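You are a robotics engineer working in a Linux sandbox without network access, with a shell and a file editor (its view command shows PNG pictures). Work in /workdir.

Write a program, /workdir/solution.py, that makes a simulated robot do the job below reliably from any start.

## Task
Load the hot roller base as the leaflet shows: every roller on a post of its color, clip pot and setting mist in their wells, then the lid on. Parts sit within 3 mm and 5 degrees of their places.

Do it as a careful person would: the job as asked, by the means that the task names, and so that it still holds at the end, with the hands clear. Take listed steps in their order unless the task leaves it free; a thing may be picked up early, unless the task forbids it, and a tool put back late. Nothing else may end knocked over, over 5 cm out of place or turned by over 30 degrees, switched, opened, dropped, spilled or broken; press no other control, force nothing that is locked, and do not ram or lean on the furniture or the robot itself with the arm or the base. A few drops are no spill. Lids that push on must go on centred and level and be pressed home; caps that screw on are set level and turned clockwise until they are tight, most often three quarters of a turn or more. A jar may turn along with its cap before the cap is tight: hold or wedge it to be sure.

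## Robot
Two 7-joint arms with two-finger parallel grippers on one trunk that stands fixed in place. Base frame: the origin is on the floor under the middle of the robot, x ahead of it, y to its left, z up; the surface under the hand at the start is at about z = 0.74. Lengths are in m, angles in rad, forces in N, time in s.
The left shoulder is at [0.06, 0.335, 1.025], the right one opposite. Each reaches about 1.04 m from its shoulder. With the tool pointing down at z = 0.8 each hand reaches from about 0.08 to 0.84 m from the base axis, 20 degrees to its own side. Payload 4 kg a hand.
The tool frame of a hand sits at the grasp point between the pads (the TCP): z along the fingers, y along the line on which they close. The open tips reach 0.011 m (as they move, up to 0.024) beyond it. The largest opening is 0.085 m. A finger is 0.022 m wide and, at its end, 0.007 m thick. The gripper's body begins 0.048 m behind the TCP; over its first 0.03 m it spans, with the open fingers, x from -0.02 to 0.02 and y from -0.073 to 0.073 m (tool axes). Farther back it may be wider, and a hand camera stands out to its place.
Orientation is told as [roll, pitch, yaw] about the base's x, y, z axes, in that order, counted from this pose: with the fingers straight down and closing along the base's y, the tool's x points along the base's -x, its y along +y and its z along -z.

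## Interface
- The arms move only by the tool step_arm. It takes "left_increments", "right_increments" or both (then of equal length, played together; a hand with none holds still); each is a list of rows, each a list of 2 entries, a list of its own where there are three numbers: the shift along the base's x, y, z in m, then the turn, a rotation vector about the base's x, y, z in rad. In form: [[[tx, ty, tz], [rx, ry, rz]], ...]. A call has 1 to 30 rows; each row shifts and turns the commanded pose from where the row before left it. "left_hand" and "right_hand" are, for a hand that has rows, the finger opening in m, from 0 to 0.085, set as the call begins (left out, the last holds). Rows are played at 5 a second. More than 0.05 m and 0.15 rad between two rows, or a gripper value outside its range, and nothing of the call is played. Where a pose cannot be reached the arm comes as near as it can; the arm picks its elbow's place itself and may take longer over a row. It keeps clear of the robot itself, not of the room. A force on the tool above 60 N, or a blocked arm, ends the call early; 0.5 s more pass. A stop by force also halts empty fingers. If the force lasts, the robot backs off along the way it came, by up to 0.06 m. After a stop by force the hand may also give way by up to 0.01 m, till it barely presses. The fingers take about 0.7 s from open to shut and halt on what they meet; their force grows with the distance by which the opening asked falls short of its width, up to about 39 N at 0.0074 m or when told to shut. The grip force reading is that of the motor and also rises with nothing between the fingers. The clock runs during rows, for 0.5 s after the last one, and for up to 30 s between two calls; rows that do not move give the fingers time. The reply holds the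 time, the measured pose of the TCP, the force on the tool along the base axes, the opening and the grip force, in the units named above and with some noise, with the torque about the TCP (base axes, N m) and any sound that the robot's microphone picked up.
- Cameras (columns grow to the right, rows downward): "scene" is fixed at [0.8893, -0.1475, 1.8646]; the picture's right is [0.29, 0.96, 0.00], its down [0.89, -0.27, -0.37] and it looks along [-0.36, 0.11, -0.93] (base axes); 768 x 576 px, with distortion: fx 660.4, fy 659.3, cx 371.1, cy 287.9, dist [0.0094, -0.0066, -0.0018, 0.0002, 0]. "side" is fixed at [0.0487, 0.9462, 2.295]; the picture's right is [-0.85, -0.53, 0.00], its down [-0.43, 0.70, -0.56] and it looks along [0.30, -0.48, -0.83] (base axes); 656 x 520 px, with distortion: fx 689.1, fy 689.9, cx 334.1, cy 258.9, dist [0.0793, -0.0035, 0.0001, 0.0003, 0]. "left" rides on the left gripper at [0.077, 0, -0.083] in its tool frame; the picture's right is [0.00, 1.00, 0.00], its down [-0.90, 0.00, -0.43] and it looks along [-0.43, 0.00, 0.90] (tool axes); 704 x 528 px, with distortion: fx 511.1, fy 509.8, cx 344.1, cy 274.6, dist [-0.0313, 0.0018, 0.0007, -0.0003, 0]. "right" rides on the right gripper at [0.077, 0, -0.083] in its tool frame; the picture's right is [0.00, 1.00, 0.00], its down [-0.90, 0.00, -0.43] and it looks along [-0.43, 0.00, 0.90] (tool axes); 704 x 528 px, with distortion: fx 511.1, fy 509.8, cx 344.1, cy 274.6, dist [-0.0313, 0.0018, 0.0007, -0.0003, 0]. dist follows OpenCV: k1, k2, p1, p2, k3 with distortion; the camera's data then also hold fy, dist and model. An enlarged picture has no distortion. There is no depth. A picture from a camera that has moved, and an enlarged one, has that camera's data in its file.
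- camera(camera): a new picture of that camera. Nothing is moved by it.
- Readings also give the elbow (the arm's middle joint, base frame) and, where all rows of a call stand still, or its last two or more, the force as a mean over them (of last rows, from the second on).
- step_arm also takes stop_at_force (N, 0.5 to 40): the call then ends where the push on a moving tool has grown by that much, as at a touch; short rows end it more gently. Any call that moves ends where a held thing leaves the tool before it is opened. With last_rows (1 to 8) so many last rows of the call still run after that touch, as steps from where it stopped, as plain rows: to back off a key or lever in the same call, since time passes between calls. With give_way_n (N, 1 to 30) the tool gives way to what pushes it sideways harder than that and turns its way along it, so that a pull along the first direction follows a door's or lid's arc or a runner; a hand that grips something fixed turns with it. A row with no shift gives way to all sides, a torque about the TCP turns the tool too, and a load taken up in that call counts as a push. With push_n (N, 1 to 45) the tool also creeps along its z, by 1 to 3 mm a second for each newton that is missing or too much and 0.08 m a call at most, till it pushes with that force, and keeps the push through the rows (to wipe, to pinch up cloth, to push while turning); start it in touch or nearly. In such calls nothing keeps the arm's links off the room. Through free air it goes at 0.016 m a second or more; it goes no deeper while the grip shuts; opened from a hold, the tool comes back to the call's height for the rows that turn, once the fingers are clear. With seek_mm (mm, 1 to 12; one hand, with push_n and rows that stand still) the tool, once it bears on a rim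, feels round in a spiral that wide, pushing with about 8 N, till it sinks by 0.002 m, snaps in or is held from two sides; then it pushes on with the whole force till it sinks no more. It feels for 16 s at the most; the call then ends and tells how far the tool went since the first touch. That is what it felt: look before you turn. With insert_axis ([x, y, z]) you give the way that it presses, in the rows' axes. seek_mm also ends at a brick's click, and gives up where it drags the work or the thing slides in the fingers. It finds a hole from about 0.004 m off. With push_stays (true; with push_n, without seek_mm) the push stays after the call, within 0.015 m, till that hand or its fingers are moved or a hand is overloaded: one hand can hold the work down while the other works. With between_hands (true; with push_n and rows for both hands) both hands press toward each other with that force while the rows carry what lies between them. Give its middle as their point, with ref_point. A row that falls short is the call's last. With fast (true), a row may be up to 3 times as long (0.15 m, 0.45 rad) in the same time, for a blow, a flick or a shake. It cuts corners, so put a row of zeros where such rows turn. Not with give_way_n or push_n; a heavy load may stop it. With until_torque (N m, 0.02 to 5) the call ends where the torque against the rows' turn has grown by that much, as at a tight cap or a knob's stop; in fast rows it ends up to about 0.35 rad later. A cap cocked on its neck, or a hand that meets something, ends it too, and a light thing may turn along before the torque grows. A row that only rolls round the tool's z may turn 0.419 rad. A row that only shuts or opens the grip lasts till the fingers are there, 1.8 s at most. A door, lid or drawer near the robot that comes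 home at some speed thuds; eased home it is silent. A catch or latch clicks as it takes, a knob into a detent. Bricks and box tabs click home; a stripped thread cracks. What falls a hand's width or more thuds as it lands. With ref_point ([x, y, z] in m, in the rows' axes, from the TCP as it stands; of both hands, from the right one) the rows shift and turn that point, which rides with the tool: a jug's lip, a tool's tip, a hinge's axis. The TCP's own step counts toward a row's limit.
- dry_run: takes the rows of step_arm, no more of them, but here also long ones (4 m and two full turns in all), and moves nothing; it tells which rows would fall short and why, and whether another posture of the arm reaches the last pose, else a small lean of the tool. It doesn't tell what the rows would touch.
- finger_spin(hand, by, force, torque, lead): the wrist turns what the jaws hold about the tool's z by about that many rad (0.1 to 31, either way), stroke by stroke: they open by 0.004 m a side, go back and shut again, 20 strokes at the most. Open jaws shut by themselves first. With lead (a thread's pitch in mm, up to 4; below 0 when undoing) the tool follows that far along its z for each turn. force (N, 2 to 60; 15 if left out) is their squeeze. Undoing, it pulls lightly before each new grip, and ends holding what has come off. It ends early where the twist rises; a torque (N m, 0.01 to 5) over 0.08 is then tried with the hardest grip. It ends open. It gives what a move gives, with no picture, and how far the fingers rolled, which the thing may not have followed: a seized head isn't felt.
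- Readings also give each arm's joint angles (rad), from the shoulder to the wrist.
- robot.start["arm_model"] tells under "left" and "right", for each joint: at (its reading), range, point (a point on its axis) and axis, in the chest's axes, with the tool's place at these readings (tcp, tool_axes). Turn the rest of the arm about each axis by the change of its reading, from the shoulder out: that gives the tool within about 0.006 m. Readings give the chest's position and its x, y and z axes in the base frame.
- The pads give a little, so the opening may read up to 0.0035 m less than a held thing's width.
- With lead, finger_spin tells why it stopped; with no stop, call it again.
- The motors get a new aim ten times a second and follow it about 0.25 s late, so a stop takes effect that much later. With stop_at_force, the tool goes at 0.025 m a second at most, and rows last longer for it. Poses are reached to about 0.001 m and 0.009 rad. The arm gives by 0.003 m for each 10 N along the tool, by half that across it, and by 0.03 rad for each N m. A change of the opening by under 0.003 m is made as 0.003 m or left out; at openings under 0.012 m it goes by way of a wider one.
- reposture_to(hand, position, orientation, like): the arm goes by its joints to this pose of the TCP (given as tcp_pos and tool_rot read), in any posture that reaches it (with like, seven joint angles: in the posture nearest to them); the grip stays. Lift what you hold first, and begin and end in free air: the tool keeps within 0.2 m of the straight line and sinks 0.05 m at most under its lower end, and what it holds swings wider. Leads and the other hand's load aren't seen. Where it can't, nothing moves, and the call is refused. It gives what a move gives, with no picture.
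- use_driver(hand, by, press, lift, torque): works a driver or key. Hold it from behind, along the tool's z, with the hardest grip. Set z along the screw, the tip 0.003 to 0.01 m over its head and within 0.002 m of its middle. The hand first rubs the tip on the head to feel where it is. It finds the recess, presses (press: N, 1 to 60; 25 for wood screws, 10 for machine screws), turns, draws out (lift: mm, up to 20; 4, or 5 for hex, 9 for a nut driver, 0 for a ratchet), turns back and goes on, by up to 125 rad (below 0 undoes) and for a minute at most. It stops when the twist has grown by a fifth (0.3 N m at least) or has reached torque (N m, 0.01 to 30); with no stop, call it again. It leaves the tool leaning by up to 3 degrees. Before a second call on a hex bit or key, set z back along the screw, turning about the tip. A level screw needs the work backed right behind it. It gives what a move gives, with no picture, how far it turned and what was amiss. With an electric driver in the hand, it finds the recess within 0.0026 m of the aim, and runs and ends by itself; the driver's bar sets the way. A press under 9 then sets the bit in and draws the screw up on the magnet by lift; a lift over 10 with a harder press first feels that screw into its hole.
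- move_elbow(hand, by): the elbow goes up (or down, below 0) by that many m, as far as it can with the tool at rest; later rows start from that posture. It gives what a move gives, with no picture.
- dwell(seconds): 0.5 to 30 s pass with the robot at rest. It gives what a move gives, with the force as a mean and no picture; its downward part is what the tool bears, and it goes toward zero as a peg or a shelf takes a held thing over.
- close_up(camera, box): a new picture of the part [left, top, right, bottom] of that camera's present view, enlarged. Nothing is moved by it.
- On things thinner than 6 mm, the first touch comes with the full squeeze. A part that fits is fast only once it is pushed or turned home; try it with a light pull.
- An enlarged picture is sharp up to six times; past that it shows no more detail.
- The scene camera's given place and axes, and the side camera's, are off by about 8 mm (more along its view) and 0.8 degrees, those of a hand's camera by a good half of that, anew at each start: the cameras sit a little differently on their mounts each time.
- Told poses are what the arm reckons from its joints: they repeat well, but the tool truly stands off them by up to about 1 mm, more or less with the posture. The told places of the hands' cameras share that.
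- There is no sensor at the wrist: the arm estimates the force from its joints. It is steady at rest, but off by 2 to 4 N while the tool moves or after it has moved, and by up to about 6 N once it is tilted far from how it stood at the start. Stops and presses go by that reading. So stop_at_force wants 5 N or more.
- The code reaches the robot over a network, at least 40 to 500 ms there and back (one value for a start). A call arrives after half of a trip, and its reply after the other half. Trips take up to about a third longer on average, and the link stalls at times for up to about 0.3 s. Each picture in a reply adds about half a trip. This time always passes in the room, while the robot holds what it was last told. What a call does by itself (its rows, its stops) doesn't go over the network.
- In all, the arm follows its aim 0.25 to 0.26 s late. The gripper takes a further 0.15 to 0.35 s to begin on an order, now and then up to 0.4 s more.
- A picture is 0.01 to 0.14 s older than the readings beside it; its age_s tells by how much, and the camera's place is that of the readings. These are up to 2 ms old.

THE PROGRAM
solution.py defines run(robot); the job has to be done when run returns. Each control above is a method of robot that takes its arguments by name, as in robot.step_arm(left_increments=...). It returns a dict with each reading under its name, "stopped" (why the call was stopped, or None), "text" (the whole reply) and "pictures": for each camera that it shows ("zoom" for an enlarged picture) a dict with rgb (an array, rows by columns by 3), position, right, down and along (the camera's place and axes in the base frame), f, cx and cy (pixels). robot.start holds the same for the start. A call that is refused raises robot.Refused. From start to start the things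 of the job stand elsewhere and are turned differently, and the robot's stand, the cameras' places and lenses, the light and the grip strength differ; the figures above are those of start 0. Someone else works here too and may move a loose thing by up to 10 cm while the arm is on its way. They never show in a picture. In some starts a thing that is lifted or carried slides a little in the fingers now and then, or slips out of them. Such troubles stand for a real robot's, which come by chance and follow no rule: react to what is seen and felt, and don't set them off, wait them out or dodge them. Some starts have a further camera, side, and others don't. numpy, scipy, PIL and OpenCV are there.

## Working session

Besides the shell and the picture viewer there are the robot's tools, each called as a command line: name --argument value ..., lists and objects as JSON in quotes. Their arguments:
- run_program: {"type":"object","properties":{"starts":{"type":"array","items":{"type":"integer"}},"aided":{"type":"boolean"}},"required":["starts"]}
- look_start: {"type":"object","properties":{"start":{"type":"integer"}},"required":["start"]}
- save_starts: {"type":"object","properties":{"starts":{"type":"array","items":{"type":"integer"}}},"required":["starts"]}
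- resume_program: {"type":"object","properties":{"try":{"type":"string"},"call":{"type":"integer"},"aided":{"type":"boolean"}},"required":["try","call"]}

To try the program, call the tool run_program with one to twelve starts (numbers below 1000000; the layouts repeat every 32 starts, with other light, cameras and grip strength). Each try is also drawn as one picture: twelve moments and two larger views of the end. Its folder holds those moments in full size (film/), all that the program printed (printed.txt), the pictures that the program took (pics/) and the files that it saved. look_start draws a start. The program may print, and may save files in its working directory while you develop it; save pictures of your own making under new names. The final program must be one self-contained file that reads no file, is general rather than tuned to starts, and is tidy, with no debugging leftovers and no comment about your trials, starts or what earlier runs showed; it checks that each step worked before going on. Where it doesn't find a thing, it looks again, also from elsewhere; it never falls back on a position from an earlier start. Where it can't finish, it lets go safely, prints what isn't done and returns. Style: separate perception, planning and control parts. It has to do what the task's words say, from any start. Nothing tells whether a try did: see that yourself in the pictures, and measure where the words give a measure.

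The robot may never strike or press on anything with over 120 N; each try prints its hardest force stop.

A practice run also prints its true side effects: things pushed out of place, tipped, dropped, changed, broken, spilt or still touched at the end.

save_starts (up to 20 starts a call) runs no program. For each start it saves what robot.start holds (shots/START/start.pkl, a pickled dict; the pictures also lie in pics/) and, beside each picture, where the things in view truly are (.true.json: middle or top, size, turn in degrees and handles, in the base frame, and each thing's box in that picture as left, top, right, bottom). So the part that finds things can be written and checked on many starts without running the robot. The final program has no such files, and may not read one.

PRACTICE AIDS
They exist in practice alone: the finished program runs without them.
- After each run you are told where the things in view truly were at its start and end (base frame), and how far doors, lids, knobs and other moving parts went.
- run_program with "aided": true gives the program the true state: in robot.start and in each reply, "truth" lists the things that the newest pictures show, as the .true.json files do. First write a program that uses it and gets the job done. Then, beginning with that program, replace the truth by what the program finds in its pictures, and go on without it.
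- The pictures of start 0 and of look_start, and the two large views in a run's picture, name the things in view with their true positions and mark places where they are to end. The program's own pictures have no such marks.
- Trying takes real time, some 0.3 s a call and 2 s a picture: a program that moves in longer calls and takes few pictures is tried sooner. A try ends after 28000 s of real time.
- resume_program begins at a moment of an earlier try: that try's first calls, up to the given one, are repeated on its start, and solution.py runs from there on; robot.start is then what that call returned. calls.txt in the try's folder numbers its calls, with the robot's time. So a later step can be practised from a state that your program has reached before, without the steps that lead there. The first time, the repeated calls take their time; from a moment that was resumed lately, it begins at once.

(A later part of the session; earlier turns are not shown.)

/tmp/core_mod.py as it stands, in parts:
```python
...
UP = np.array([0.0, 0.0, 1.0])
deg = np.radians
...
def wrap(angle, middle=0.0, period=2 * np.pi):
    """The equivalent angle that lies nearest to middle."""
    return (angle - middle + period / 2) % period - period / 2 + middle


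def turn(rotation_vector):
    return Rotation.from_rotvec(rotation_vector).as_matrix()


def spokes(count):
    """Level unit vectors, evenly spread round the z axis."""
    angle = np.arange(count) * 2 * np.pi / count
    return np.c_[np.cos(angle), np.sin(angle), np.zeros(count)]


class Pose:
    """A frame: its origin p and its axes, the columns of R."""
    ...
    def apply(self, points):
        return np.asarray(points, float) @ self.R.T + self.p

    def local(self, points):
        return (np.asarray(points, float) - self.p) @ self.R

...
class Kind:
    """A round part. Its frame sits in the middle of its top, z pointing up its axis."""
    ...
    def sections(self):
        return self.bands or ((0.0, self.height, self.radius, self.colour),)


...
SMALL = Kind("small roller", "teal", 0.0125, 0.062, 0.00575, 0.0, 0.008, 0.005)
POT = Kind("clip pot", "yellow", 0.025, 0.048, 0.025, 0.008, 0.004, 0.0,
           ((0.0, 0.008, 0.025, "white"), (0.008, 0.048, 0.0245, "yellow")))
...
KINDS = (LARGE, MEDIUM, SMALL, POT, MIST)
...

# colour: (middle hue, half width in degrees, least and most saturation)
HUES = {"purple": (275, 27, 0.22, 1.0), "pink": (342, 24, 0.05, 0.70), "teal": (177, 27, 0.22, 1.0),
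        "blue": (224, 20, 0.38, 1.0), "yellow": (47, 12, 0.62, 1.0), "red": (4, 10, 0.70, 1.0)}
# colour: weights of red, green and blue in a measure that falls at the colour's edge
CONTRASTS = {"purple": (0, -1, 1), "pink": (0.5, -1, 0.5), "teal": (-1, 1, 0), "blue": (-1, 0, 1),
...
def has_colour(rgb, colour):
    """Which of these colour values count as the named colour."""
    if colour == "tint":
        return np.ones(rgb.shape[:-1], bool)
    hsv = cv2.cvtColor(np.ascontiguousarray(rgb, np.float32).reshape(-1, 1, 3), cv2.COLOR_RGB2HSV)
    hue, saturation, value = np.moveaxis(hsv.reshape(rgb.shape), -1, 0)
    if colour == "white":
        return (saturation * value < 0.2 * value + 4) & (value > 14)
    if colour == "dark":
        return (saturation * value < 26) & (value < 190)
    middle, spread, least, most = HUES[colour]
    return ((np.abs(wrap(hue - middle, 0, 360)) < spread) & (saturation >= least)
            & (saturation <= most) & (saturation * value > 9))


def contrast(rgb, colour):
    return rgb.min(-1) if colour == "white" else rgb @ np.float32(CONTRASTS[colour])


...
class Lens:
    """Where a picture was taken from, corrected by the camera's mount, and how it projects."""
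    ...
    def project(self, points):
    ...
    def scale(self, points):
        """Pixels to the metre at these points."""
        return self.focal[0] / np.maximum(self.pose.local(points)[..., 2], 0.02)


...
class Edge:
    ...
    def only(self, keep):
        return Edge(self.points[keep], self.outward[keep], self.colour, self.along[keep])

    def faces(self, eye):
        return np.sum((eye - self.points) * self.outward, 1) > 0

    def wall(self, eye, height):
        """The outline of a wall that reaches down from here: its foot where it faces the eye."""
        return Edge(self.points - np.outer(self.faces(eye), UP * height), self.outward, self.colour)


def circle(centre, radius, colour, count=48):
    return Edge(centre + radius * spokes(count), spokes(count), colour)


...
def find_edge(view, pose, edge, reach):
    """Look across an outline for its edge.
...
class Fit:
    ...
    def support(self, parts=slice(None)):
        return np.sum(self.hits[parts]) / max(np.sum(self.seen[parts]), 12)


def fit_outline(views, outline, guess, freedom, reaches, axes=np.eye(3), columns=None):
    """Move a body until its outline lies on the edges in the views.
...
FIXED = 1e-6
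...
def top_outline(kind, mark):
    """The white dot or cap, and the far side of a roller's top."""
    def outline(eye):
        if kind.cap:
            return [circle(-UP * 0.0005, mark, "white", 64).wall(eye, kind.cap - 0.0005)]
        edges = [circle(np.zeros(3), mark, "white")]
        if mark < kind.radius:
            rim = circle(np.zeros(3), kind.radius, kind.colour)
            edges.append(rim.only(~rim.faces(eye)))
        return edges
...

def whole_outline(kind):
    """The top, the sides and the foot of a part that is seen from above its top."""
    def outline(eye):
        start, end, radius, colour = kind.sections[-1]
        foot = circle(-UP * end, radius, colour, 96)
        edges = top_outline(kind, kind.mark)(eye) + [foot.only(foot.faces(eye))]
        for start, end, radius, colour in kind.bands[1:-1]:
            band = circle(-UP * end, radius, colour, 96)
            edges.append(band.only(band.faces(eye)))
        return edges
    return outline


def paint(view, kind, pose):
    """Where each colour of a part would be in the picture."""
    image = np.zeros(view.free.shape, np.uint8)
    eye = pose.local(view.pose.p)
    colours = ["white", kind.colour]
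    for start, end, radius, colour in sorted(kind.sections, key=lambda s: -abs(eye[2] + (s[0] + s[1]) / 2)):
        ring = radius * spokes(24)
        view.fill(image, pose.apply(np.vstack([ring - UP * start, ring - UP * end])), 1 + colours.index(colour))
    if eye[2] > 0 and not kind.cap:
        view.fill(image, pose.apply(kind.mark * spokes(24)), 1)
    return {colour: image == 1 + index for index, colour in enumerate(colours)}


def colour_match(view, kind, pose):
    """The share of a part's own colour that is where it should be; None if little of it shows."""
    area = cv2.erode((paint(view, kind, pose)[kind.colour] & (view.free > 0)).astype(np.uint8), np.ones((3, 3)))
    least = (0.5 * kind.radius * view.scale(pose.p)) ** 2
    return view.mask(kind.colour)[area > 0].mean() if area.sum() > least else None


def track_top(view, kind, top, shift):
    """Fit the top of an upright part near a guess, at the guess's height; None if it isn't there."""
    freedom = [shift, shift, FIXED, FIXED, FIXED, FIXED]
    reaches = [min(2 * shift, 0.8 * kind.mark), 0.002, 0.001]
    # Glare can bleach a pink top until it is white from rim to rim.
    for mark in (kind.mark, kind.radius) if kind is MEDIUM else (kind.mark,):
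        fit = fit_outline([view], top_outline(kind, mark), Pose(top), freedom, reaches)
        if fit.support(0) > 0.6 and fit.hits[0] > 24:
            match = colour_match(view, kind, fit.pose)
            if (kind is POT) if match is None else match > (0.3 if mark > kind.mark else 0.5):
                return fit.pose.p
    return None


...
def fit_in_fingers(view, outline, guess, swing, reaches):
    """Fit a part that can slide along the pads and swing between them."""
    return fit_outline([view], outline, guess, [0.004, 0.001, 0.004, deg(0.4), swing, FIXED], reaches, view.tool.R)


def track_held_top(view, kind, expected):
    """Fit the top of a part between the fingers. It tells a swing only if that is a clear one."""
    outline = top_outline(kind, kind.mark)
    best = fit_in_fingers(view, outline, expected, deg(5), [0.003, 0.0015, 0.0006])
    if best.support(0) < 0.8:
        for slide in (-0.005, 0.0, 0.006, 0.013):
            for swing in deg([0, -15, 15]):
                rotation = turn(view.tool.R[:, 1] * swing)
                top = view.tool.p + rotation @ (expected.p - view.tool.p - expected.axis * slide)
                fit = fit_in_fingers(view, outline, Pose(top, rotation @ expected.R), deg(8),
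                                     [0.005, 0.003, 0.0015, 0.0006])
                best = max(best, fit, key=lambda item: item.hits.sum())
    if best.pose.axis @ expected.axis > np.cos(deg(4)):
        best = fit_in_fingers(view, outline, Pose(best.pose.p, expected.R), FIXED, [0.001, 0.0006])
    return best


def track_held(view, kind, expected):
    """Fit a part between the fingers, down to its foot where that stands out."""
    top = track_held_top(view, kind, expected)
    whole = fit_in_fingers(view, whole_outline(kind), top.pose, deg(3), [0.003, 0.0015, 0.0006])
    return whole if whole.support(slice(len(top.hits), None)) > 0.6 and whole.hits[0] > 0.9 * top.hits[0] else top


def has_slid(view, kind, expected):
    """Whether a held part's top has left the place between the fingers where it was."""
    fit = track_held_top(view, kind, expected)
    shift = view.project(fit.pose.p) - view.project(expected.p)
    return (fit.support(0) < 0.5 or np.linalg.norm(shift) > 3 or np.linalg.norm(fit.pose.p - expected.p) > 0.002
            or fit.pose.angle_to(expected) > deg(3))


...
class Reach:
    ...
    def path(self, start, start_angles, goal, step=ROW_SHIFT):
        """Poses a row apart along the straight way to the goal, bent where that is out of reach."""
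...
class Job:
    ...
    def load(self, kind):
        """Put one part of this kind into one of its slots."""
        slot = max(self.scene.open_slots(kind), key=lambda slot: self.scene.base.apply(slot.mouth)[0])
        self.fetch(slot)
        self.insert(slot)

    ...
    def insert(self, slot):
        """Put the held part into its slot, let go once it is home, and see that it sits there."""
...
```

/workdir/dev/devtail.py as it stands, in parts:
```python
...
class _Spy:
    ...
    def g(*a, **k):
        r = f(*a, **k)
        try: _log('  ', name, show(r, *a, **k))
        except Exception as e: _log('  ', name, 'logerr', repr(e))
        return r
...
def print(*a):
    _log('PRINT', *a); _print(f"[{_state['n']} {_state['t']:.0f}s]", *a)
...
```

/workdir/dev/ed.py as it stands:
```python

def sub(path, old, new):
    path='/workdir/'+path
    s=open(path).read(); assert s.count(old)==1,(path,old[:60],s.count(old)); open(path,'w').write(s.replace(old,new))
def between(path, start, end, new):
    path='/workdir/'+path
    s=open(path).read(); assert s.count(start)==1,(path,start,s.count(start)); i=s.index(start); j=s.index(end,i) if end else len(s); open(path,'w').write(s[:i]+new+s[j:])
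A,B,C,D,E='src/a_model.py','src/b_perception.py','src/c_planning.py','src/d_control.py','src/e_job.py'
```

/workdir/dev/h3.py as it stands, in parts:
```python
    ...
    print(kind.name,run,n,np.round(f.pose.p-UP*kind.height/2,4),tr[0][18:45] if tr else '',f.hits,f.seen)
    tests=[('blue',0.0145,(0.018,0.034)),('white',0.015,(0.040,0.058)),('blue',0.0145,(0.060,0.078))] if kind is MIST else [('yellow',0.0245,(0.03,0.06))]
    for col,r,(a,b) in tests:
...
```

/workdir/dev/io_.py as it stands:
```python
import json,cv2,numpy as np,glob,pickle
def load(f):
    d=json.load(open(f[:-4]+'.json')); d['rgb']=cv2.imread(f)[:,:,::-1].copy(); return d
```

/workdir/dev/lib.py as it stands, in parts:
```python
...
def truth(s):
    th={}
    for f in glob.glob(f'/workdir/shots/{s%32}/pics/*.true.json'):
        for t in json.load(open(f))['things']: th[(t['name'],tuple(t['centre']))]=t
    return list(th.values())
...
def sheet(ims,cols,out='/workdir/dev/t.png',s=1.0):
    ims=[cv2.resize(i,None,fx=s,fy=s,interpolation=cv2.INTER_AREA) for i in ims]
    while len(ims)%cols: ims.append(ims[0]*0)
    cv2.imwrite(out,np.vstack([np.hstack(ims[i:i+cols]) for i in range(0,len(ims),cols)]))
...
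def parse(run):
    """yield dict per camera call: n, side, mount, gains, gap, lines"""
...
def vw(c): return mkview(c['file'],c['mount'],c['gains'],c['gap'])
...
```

```bash
cd /workdir && python3 - <<'EOF'
import sys; sys.path.insert(0,'dev')
from ed import *
between(A,'POT = Kind(','KINDS = ','''POT = Kind("clip pot", "yellow", 0.025, 0.048, 0.0241, 0.004, 0.004, 0.0,
           ((0.0, 0.008, 0.0241, "white"), (0.008, 0.048, 0.025, "yellow")))
MIST = Kind("setting mist", "blue", 0.015, 0.072, 0.0096, 0.016, 0.020, 0.0,
            ((0.0, 0.016, 0.0096, "white"), (0.018, 0.026, 0.0147, "blue"),
             (0.026, 0.050, 0.015, "white"), (0.050, 0.071, 0.0147, "blue")))
''')
sub(B,'"yellow": (47, 12, 0.62, 1.0)','"yellow": (52, 12, 0.45, 1.0)')
sub(B,'circle(-UP * 0.0005, mark, "white", 64).wall(eye, kind.cap - 0.0005)','circle(-UP * 0.0008, mark, "white", 64).wall(eye, kind.cap - 0.0008)')
EOF
sed -i "s/('blue',0.0145,(0.018,0.034))/('blue',0.0147,(0.018,0.034))/; s/('blue',0.0145,(0.060,0.078))/('blue',0.0147,(0.060,0.078))/; s/('yellow',0.0245,/('yellow',0.025,/" dev/h3.py; python3 dev/h3.py
cat > dev/z.py <<'EOF'
import sys; sys.path.insert(0,'/workdir/dev')
from lib import *
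ims=[]
for run in ['011_start1','011_start4','011_start5','011_start13']:
    P=parse(run); T=[t for t in truth(int(run.split('start')[1])) if t['name']=='clip pot'][0]; c0=np.array(T['centre'])
    best=[]
    for n,c in P.items():
        if n>290: break
        L=Lens(load(c['file']),c['mount']); u=L.project(c0); d=L.pose.p-c0
        if 60<u[0]<640 and 60<u[1]<300 : best.append((np.hypot(*d[:2])/d[2]/np.linalg.norm(d),n,u,L.scale(c0)))
    for _,n,u,s in sorted(best,key=lambda b:-b[0])[:2]:
        v=vw(P[n]); im=np.clip(v.rgb[:,:,::-1],0,255).astype(np.uint8); h=int(0.045*s)
        M=np.float32([[240/h,0,240-u[0]*240/h],[0,240/h,240-u[1]*240/h]])
        im=cv2.warpAffine(im,M,(480,480),flags=cv2.INTER_CUBIC)
        top=track_top(v,POT,c0+UP*0.024,0.003); print(run,n,None if top is None else np.round(top-c0,4))
        pose=Pose(c0+UP*0.024 if top is None else top)
        for e in whole_outline(POT)(pose.local(v.pose.p)):
            for q in v.project(pose.apply(e.points)): cv2.circle(im,tuple(int(x) for x in M@[*q,1]),1,(0,255,0),-1)
        ims.append(im)
sheet(ims,4)
EOF
python3 dev/z.py
```

```text
setting mist 011_start1 353 [0.6044 0.2587 0.9073]  [0.604, 0.259, 0.907] yaw  [48] [64.]
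     blue ['0.0240', '14.1', 17]
     white ['0.0460', '15.7', 16]
     blue ['0.0675', '1.1', 17]
setting mist 011_start13 342 [0.7641 0.1612 0.9096]  [0.764, 0.162, 0.91] yaw 1 [38] [64.]
     blue ['0.0250', '11.5', 17]
     white ['0.0465', '15.6', 17]
     blue ['0.0775', '0.0', 17]
setting mist 011_start4 351 [0.5451 0.1647 0.91  ]  [0.545, 0.165, 0.909] yaw  [53] [64.]
     blue ['0.0265', '12.4', 16]
     white ['0.0470', '14.2', 15]
     blue ['0.0690', '2.0', 16]
setting mist 011_start5 375 [0.7732 0.3411 0.9066]  [0.772, 0.34, 0.906] yaw 9 [43] [53.]
     blue ['0.0255', '16.8', 18]
     white ['0.0470', '17.5', 18]
     blue ['0.0655', '17.7', 18]
setting mist 011_start5 472 [0.7746 0.3415 0.9074]  [41] [52.]
     blue ['0.0260', '17.2', 18]
     white ['0.0475', '17.8', 18]
     blue ['0.0665', '17.8', 18]
clip pot 011_start1 331 [0.7077 0.434  0.8963] 708, 0.434, 0.897] yaw 171. [32] [33.]
     yellow ['0.0300', '0.3', 7]
clip pot 011_start13 310 [0.8131 0.3648 0.8969] 813, 0.365, 0.898] yaw -90. [31] [33.]
     yellow ['0.0300', '0.4', 7]
clip pot 011_start4 328 [0.7131 0.3628 0.8978] 713, 0.364, 0.897] yaw -90. [29] [30.]
     yellow ['0.0595', '0.0', 5]
clip pot 011_start5 313 [0.7642 0.4154 0.8989] 763, 0.415, 0.898] yaw -90. [28] [28.]
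     yellow ['0.0300', '7.1', 9]
011_start1 43 None
011_start1 41 None
011_start4 233 [-0.0009 -0.0032  0.024 ]
011_start4 144 None
011_start5 219 None
011_start5 240 [0.0005 0.0009 0.024 ]
011_start13 216 [-0.0023 -0.0037  0.024 ]
011_start13 263 [-0.0016 -0.0006  0.024 ]
```

View /workdir/dev/t.png

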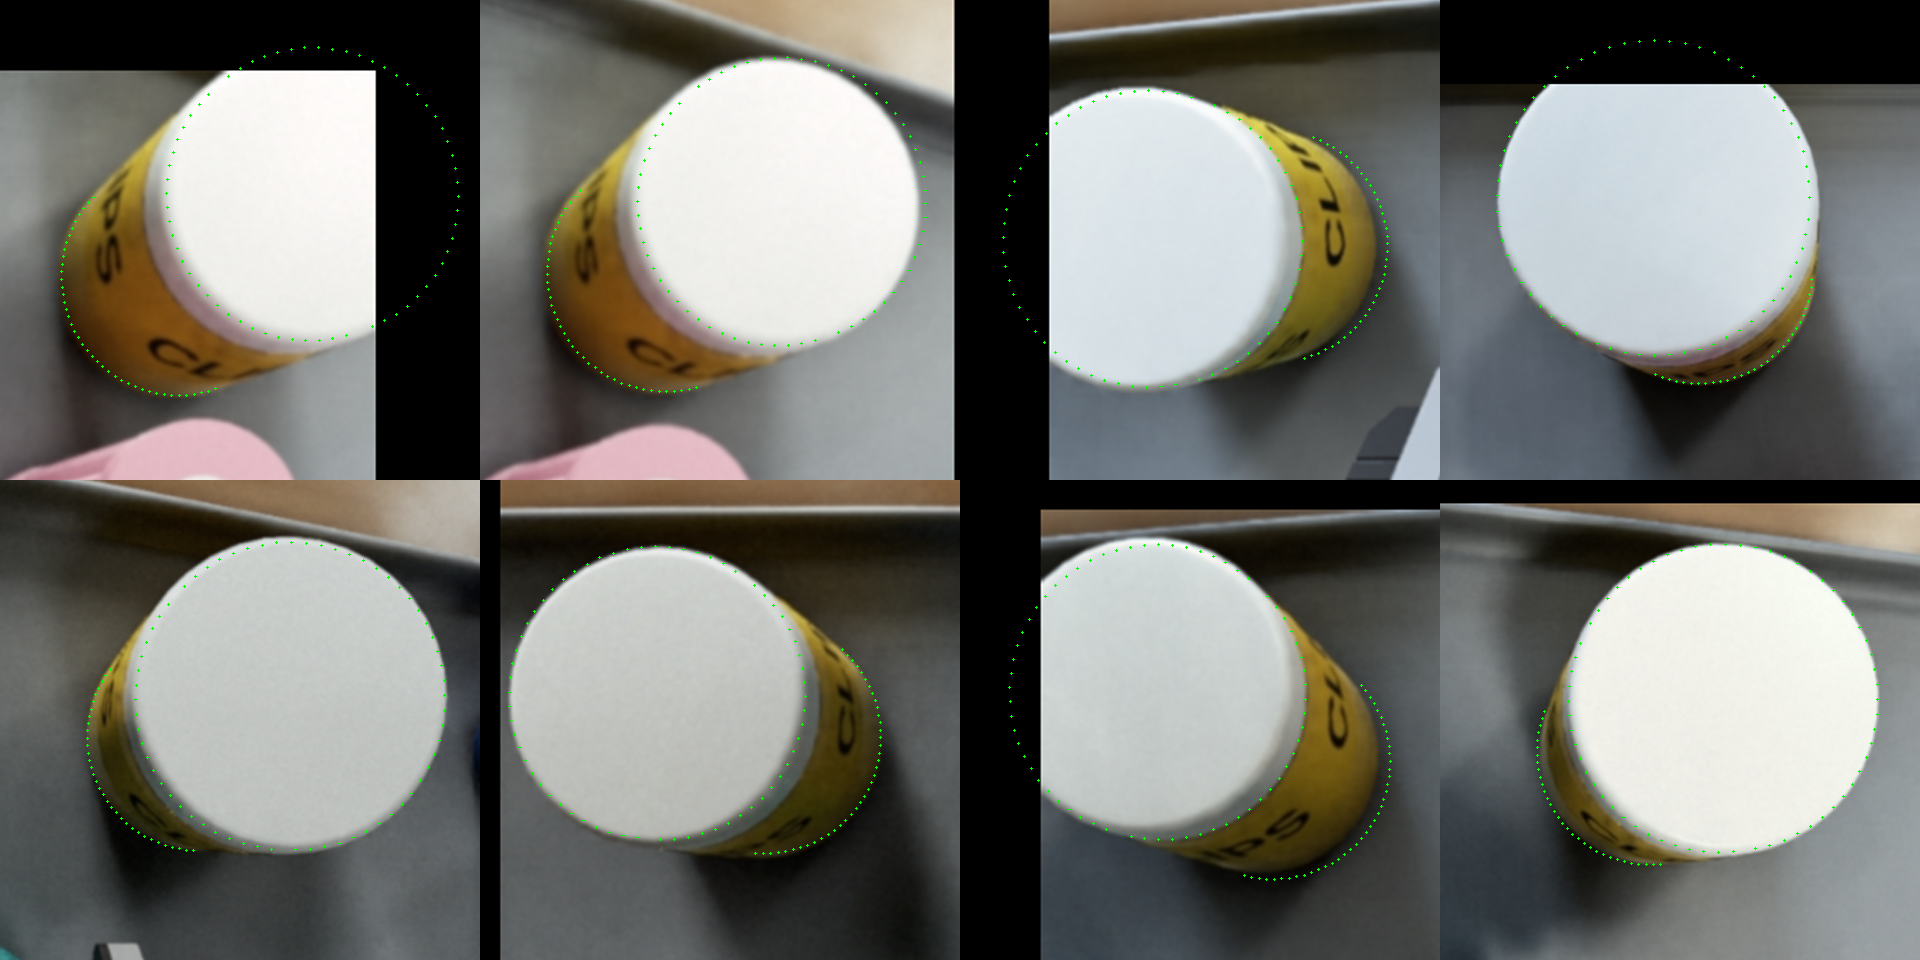

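```bash
cd /workdir && python3 - <<'EOF'
import sys; sys.path.insert(0,'dev')
from ed import *
between(A,'POT = Kind(','KINDS = ','''POT = Kind("clip pot", "yellow", 0.025, 0.048, 0.0242, 0.005, 0.004, 0.0,
           ((0.0, 0.008, 0.0242, "white"), (0.009, 0.044, 0.025, "yellow")))
MIST = Kind("setting mist", "blue", 0.015, 0.072, 0.0096, 0.016, 0.020, 0.0,
            ((0.0, 0.016, 0.0096, "white"), (0.018, 0.0255, 0.0147, "blue"),
             (0.0255, 0.047, 0.015, "white"), (0.047, 0.071, 0.0147, "blue")))
''')
between(B,'# colour: (middle hue','# colour: weights','''# colour: ranges of (middle hue, half width in degrees, least and most saturation)
HUES = {"purple": [(275, 27, 0.22, 1.0)], "pink": [(342, 24, 0.05, 0.70)], "teal": [(177, 27, 0.22, 1.0)],
        "blue": [(224, 20, 0.38, 1.0)], "yellow": [(52, 12, 0.45, 1.0), (36, 7, 0.76, 1.0)],
        "red": [(4, 10, 0.70, 1.0)]}
''')
between(B,'    middle, spread, least, most = HUES[colour]','def contrast','''    return (saturation * value > 9) & np.any(
        [(np.abs(wrap(hue - middle, 0, 360)) < spread) & (saturation >= least) & (saturation <= most)
         for middle, spread, least, most in HUES[colour]], 0)


''')
between(B,'def whole_outline','def paint','''def whole_outline(kind):
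    """The top of a part that is seen from above it, and its foot or the edges of its label."""
    def outline(eye):
        rims = [circle(-UP * end, radius, colour, 96) for _, end, radius, colour in kind.bands[1:-1] or kind.sections[-1:]]
        return top_outline(kind, kind.mark)(eye) + [rim.only(rim.faces(eye)) for rim in rims]
    return outline


''')
sub(B,'''match > (0.3 if mark > kind.mark else 0.5)''','''match > (0.3 if mark > kind.mark or kind.cap else 0.5)''')
sub(B,'''    if best.pose.axis @ expected.axis > np.cos(deg(4)):''','''    if best.pose.axis @ expected.axis > np.cos(deg(8 if kind.cap else 4)):''')
between(B,'def track_held(view','def has_slid','''def track_held(view, kind, expected):
    """Fit a part between the fingers, down to its foot or its label where these stand out."""
    top = track_held_top(view, kind, expected)
    fits = [fit_in_fingers(view, whole_outline(kind), Pose(top.pose.p, turn(view.tool.R[:, 1] * swing) @ top.pose.R),
                           deg(3), [0.003, 0.0015, 0.0006]) for swing in deg([0, -5, 5] if kind.cap else [0])]
    fits = [fit for fit in fits if fit.support(slice(len(top.hits), None)) > 0.6 and fit.hits[0] > 0.85 * top.hits[0]]
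    return max(fits, key=lambda fit: fit.hits.sum(), default=top)


''')
EOF
cat > dev/h5.py <<'EOF'
import sys; sys.path.insert(0,'/workdir/dev')
from lib import *
for run in ['011_start1','011_start4','011_start5','011_start13']:
    P=parse(run); tilt=0
    for n,c in P.items():
        for l in c['lines']:
            if 'TRUTH' in l and ('mist' in l or 'pot' in l): tilt=l.split()[-1]
        L=[l for l in c['lines'] if l.startswith('track_held') and ('mist' in l or 'pot' in l)]
        if not L or (run=='011_start5' and n>400): continue
        kind=[k for k in KINDS if k.name in L[0]][0]; v=vw(c)
        exp=Pose(v.tool.p+UP*kind.grip)
        raw=fit_in_fingers(v,top_outline(kind,kind.mark),exp,deg(5),[0.003,0.0015,0.0006]); g=track_held(v,kind,exp)
        print(run[4:],n,kind.name[-4:],'true',tilt,'top %.1f'%np.degrees(raw.pose.lean),'whole %.1f'%np.degrees(g.pose.lean),g.hits,g.seen.astype(int),end=' | ' if n%2 else '\n')
    T={t['name']:t for t in truth(int(run.split('start')[1]))}
    for kind in (POT,MIST):
        c0=np.array(T[kind.name]['centre'])+UP*kind.height/2; ok=[];bad=[]
        for n,c in P.items():
            if n>290 or n<30: continue
            L=Lens(load(c['file']),c['mount']); u=L.project(c0+kind.radius*spokes(8))
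            if u.min()>5 and u[:,0].max()<698 and u[:,1].max()<300:
                t=track_top(vw(c),kind,c0,0.003); (bad if t is None else ok).append(n if t is None else np.linalg.norm(t-c0))
        print('\n  ',run,kind.name,'ok',len(ok),'max %.1f'%(1000*max(ok,default=0)),'bad',bad)
EOF
python3 dev/h5.py
```

```text
start1 328  pot true 0 top 1.4 whole 1.5 [50 15] [52 15]
start1 331  pot true 0 top 2.5 whole 1.5 [31 15] [33 16] | start1 333  pot true 1 top 4.7 whole 1.0 [33 19] [34 19] | start1 338  pot true 0 top 4.5 whole 0.1 [22] [29]
start1 350 mist true 0 top 3.9 whole 0.4 [54 22 34] [64 34 34]
start1 353 mist true 0 top 3.8 whole 0.1 [46 22 33] [64 32 34] | start1 355 mist true 4 top 0.3 whole 3.9 [53 22 32] [64 32 33] | start1 359 mist true 9 top 4.2 whole 9.7 [46 25 37] [64 30 37] | start1 361 mist true 15 top 5.1 whole 15.4 [30 29 35] [33 29 39] | 
   011_start1 clip pot ok 4 max 2.8 bad [41, 48, 189, 191, 193, 196]

   011_start1 setting mist ok 3 max 3.0 bad [128, 142, 144, 149]
start4 325  pot true 0 top 0.7 whole 1.2 [46 13] [48 14] | start4 328  pot true 0 top 0.9 whole 0.1 [29] [30]
start4 330  pot true 0 top 0.4 whole 1.4 [29 13] [30 13]
start4 336  pot true 0 top 2.4 whole 1.4 [23  9] [27 13]
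start4 348 mist true 0 top 0.7 whole 0.4 [57 25 30] [64 32 31]
start4 351 mist true 0 top 2.1 whole 0.3 [53 16 28] [64 30 31] | start4 353 mist true 1 top 1.8 whole 0.3 [52 17 30] [64 30 32] | start4 357 mist true 1 top 0.3 whole 0.1 [54 19 32] [64 30 32] | 
   011_start4 clip pot ok 5 max 1.1 bad []

   011_start4 setting mist ok 1 max 1.7 bad [62, 163, 165, 167, 170]
start5 310  pot true 0 top 0.4 whole 1.4 [44 21] [48 21]
start5 313  pot true 0 top 0.2 whole 1.4 [28 21] [28 21] | start5 315  pot true 4 top 0.8 whole 3.0 [24 21] [28 21] | start5 321  pot true 4 top 0.6 whole 2.9 [22 15] [25 21] | start5 323  pot true 4 top 0.5 whole 2.8 [22 15] [25 20] | start5 326  pot true 4 top 0.8 whole 2.8 [27 21] [28 21]
start5 328  pot true 4 top 0.3 whole 3.3 [27 21] [28 21]
start5 334  pot true 4 top 0.6 whole 3.1 [22 15] [25 21]
start5 336  pot true 4 top 0.6 whole 3.1 [22 16] [25 21]
start5 339  pot true 5 top 0.6 whole 3.3 [25 21] [28 21] | start5 341  pot true 5 top 0.5 whole 3.3 [25 21] [28 21] | start5 347  pot true 5 top 0.6 whole 0.2 [23] [26] | start5 349  pot true 5 top 0.6 whole 3.2 [25 14] [28 20] | start5 352  pot true 5 top 1.0 whole 3.1 [25 22] [28 22]
start5 354  pot true 5 top 0.4 whole 3.5 [25 21] [28 21]
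start5 358  pot true 5 top 0.6 whole 0.2 [24] [27]
start5 360  pot true 4 top 0.9 whole 2.7 [22 15] [25 20]
start5 372 mist true 0 top 4.5 whole 0.1 [41 32 35] [51 35 35]
start5 375 mist true 0 top 4.3 whole 0.1 [43 26 30] [53 29 34] | start5 377 mist true 4 top 0.1 whole 0.1 [45] [54] | start5 383 mist true 5 top 0.4 whole 0.1 [46] [54] | start5 385 mist true 5 top 0.8 whole 5.0 [40 18 34] [53 29 34] | start5 388 mist true 5 top 0.9 whole 5.1 [42 18 24] [53 29 33]
start5 390 mist true 5 top 0.6 whole 5.0 [41 20 26] [53 29 35]
start5 395 mist true 5 top 0.5 whole 0.0 [48] [54] | start5 397 mist true 5 top 0.9 whole 0.1 [48] [54] | start5 400 mist true 6 top 1.0 whole 5.6 [41 20 25] [53 29 34]

   011_start5 clip pot ok 8 max 1.1 bad [198, 217, 219]

   011_start5 setting mist ok 2 max 0.8 bad [112, 135, 238, 240, 245]
start13 307  pot true 0 top 2.9 whole 1.5 [50 17] [52 17] | start13 310  pot true 0 top 2.8 whole 1.5 [31 17] [33 17]
start13 312  pot true 1 top 0.1 whole 0.0 [25] [35]
start13 314  pot true 1 top 1.0 whole 10.1 [26] [35]
start13 316  pot true 1 top 1.2 whole 25.6 [29] [55]
start13 318  pot true 1 top 2.3 whole 1.9 [23 18] [33 18]
start13 320  pot true 7 top 3.0 whole 8.8 [19 17] [32 18]
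start13 325  pot true 9 top 1.1 whole 12.3 [28] [34] | start13 327  pot true 3 top 2.1 whole 25.8 [31] [33] | start13 339 mist true 0 top 3.0 whole 0.4 [56 17 29] [64 33 33] | start13 342 mist true 0 top 2.4 whole 0.1 [45 14 29] [64 31 34]
start13 344 mist true 0 top 1.9 whole 0.1 [45 19 21] [64 32 33]
start13 349 mist true 0 top 4.1 whole 0.4 [47 23 28] [61 31 33] | 
   011_start13 clip pot ok 5 max 2.0 bad [127, 214, 259, 266]

   011_start13 setting mist ok 2 max 1.6 bad [82, 89]
```

```bash
cd /workdir && cat > dev/z.py <<'EOF'
import sys; sys.path.insert(0,'/workdir/dev')
from lib import *
ims=[]
def panel(v,kind,pose,outline,h,S=320,txt=''):
    u=v.project(pose.p); im=np.clip(v.rgb[:,:,::-1],0,255).astype(np.uint8)
    M=np.float32([[S/2/h,0,S/2-u[0]*S/2/h],[0,S/2/h,S/2-u[1]*S/2/h]]); im=cv2.warpAffine(im,M,(S,S),flags=cv2.INTER_CUBIC)
    for e in outline(pose.local(v.pose.p)):
        pts,nr,px,good=find_edge(v,pose,e,0.001)
        for q in v.project(pose.apply(pts)): cv2.circle(im,tuple(int(x) for x in M@[*q,1]),1,(0,255,0),-1)
        for q in px[good]: cv2.circle(im,tuple(int(x) for x in M@[*q,1]),1,(0,0,255),-1)
    cv2.putText(im,txt,(3,16),0,0.5,(0,255,255),1); return im
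if __name__=='__main__':
  for run,kind,ns in [('011_start1',POT,[41,189,193]),('011_start5',POT,[198]),('011_start13',POT,[127,259]),('011_start1',MIST,[128,142]),('011_start4',MIST,[62,165]),('011_start5',MIST,[112,238])]:
    P=parse(run); T={t['name']:t for t in truth(int(run.split('start')[1]))}; c0=np.array(T[kind.name]['centre'])+UP*kind.height/2
    for n in ns:
        v=vw(P[n]); f=fit_outline([v],top_outline(kind,kind.mark),Pose(c0),[.003,.003,FIXED,FIXED,FIXED,FIXED],[0.006,0.002,0.001])
        ims.append(panel(v,kind,f.pose,top_outline(kind,kind.mark),0.04*v.scale(c0),txt=f'{n} {f.hits[0]}/{f.seen[0]:.0f} m {colour_match(v,kind,f.pose) or -1:.2f}'))
  for run,kind,ns in [('011_start13',POT,[312,314,316,327]),('011_start5',MIST,[377,383])]:
    P=parse(run)
    for n in ns:
        v=vw(P[n]); f=fit_in_fingers(v,top_outline(kind,kind.mark),Pose(v.tool.p+UP*kind.grip),deg(5),[0.003,0.0015,0.0006])
        if kind is MIST: f=fit_in_fingers(v,whole_outline(kind),Pose(f.pose.p,turn(v.tool.R[:,1]*deg(5))),deg(3),[0.003,0.0015,0.0006])
        ims.append(panel(v,kind,f.pose,whole_outline(kind),170,txt=f'{n} {f.hits}/{f.seen}'))
  sheet(ims,6)
EOF
python3 dev/z.py; cp dev/z.py dev/panel.py
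```

```text
numpy/_core/fromnumeric.py:3860: RuntimeWarning: Mean of empty slice.
  return _methods._mean(a, axis=axis, dtype=dtype,
numpy/_core/_methods.py:144: RuntimeWarning: invalid value encountered in scalar divide
  ret = ret.dtype.type(ret / rcount)
Traceback (most recent call last):
  File "/workdir/dev/z.py", line 23, in <module>
    ims.append(panel(v,kind,f.pose,whole_outline(kind),170,txt=f'{n} {f.hits}/{f.seen}'))
               ~~~~~^^^^^^^^^^^^^^^^^^^^^^^^^^^^^^^^^^^^^^^^^^^^^^^^^^^^^^^^^^^^^^^^^^^^
  File "/workdir/dev/z.py", line 8, in panel
    pts,nr,px,good=find_edge(v,pose,e,0.001)
                   ~~~~~~~~~^^^^^^^^^^^^^^^^
  File "/tmp/core_mod.py", line 454, in find_edge
    span = max(2, int(np.ceil(reach * np.median(view.scale(world))))) + margin
                  ~~~^^^^^^^^^^^^^^^^^^^^^^^^^^^^^^^^^^^^^^^^^^^^^^^
ValueError: cannot convert float NaN to integer
```

View /workdir/dev/t.png

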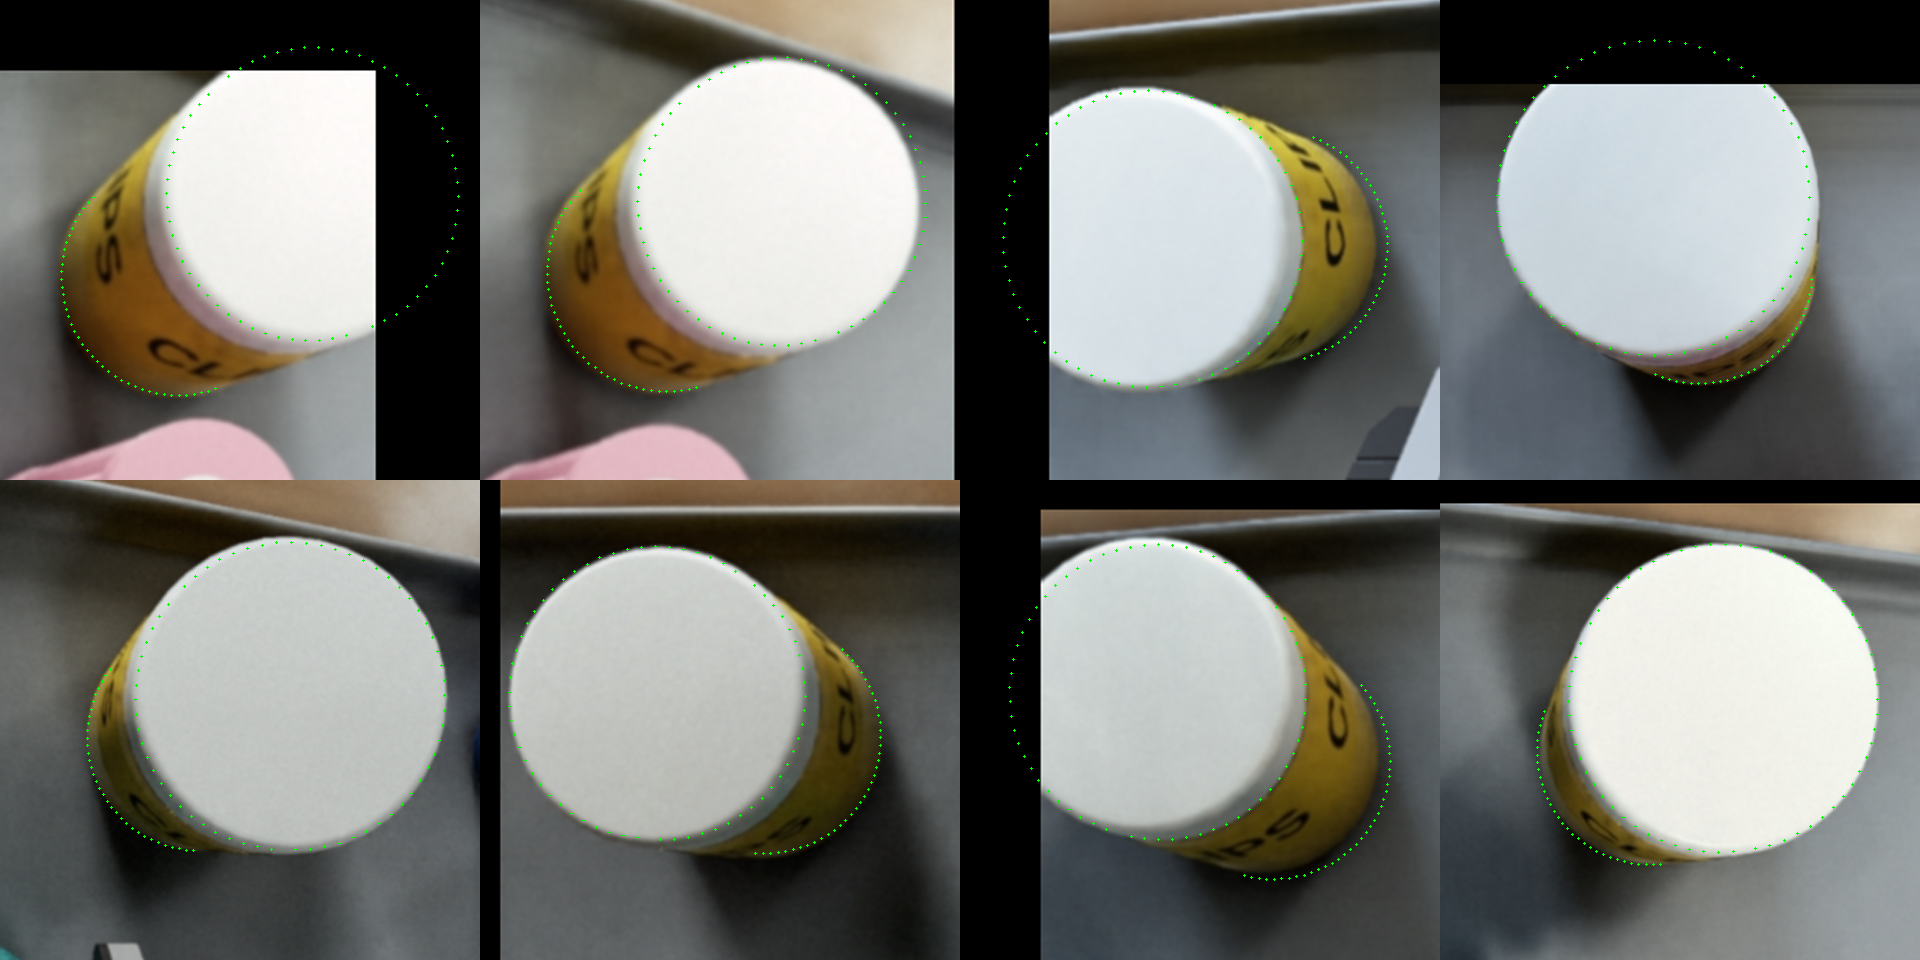

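```bash
cd /workdir && sed -i 's/^        pts,nr,px,good=find_edge(v,pose,e,0.001)/        if not len(e.points): continue\n&/' dev/panel.py && python3 dev/panel.py && echo ok
```

```text
ok
```

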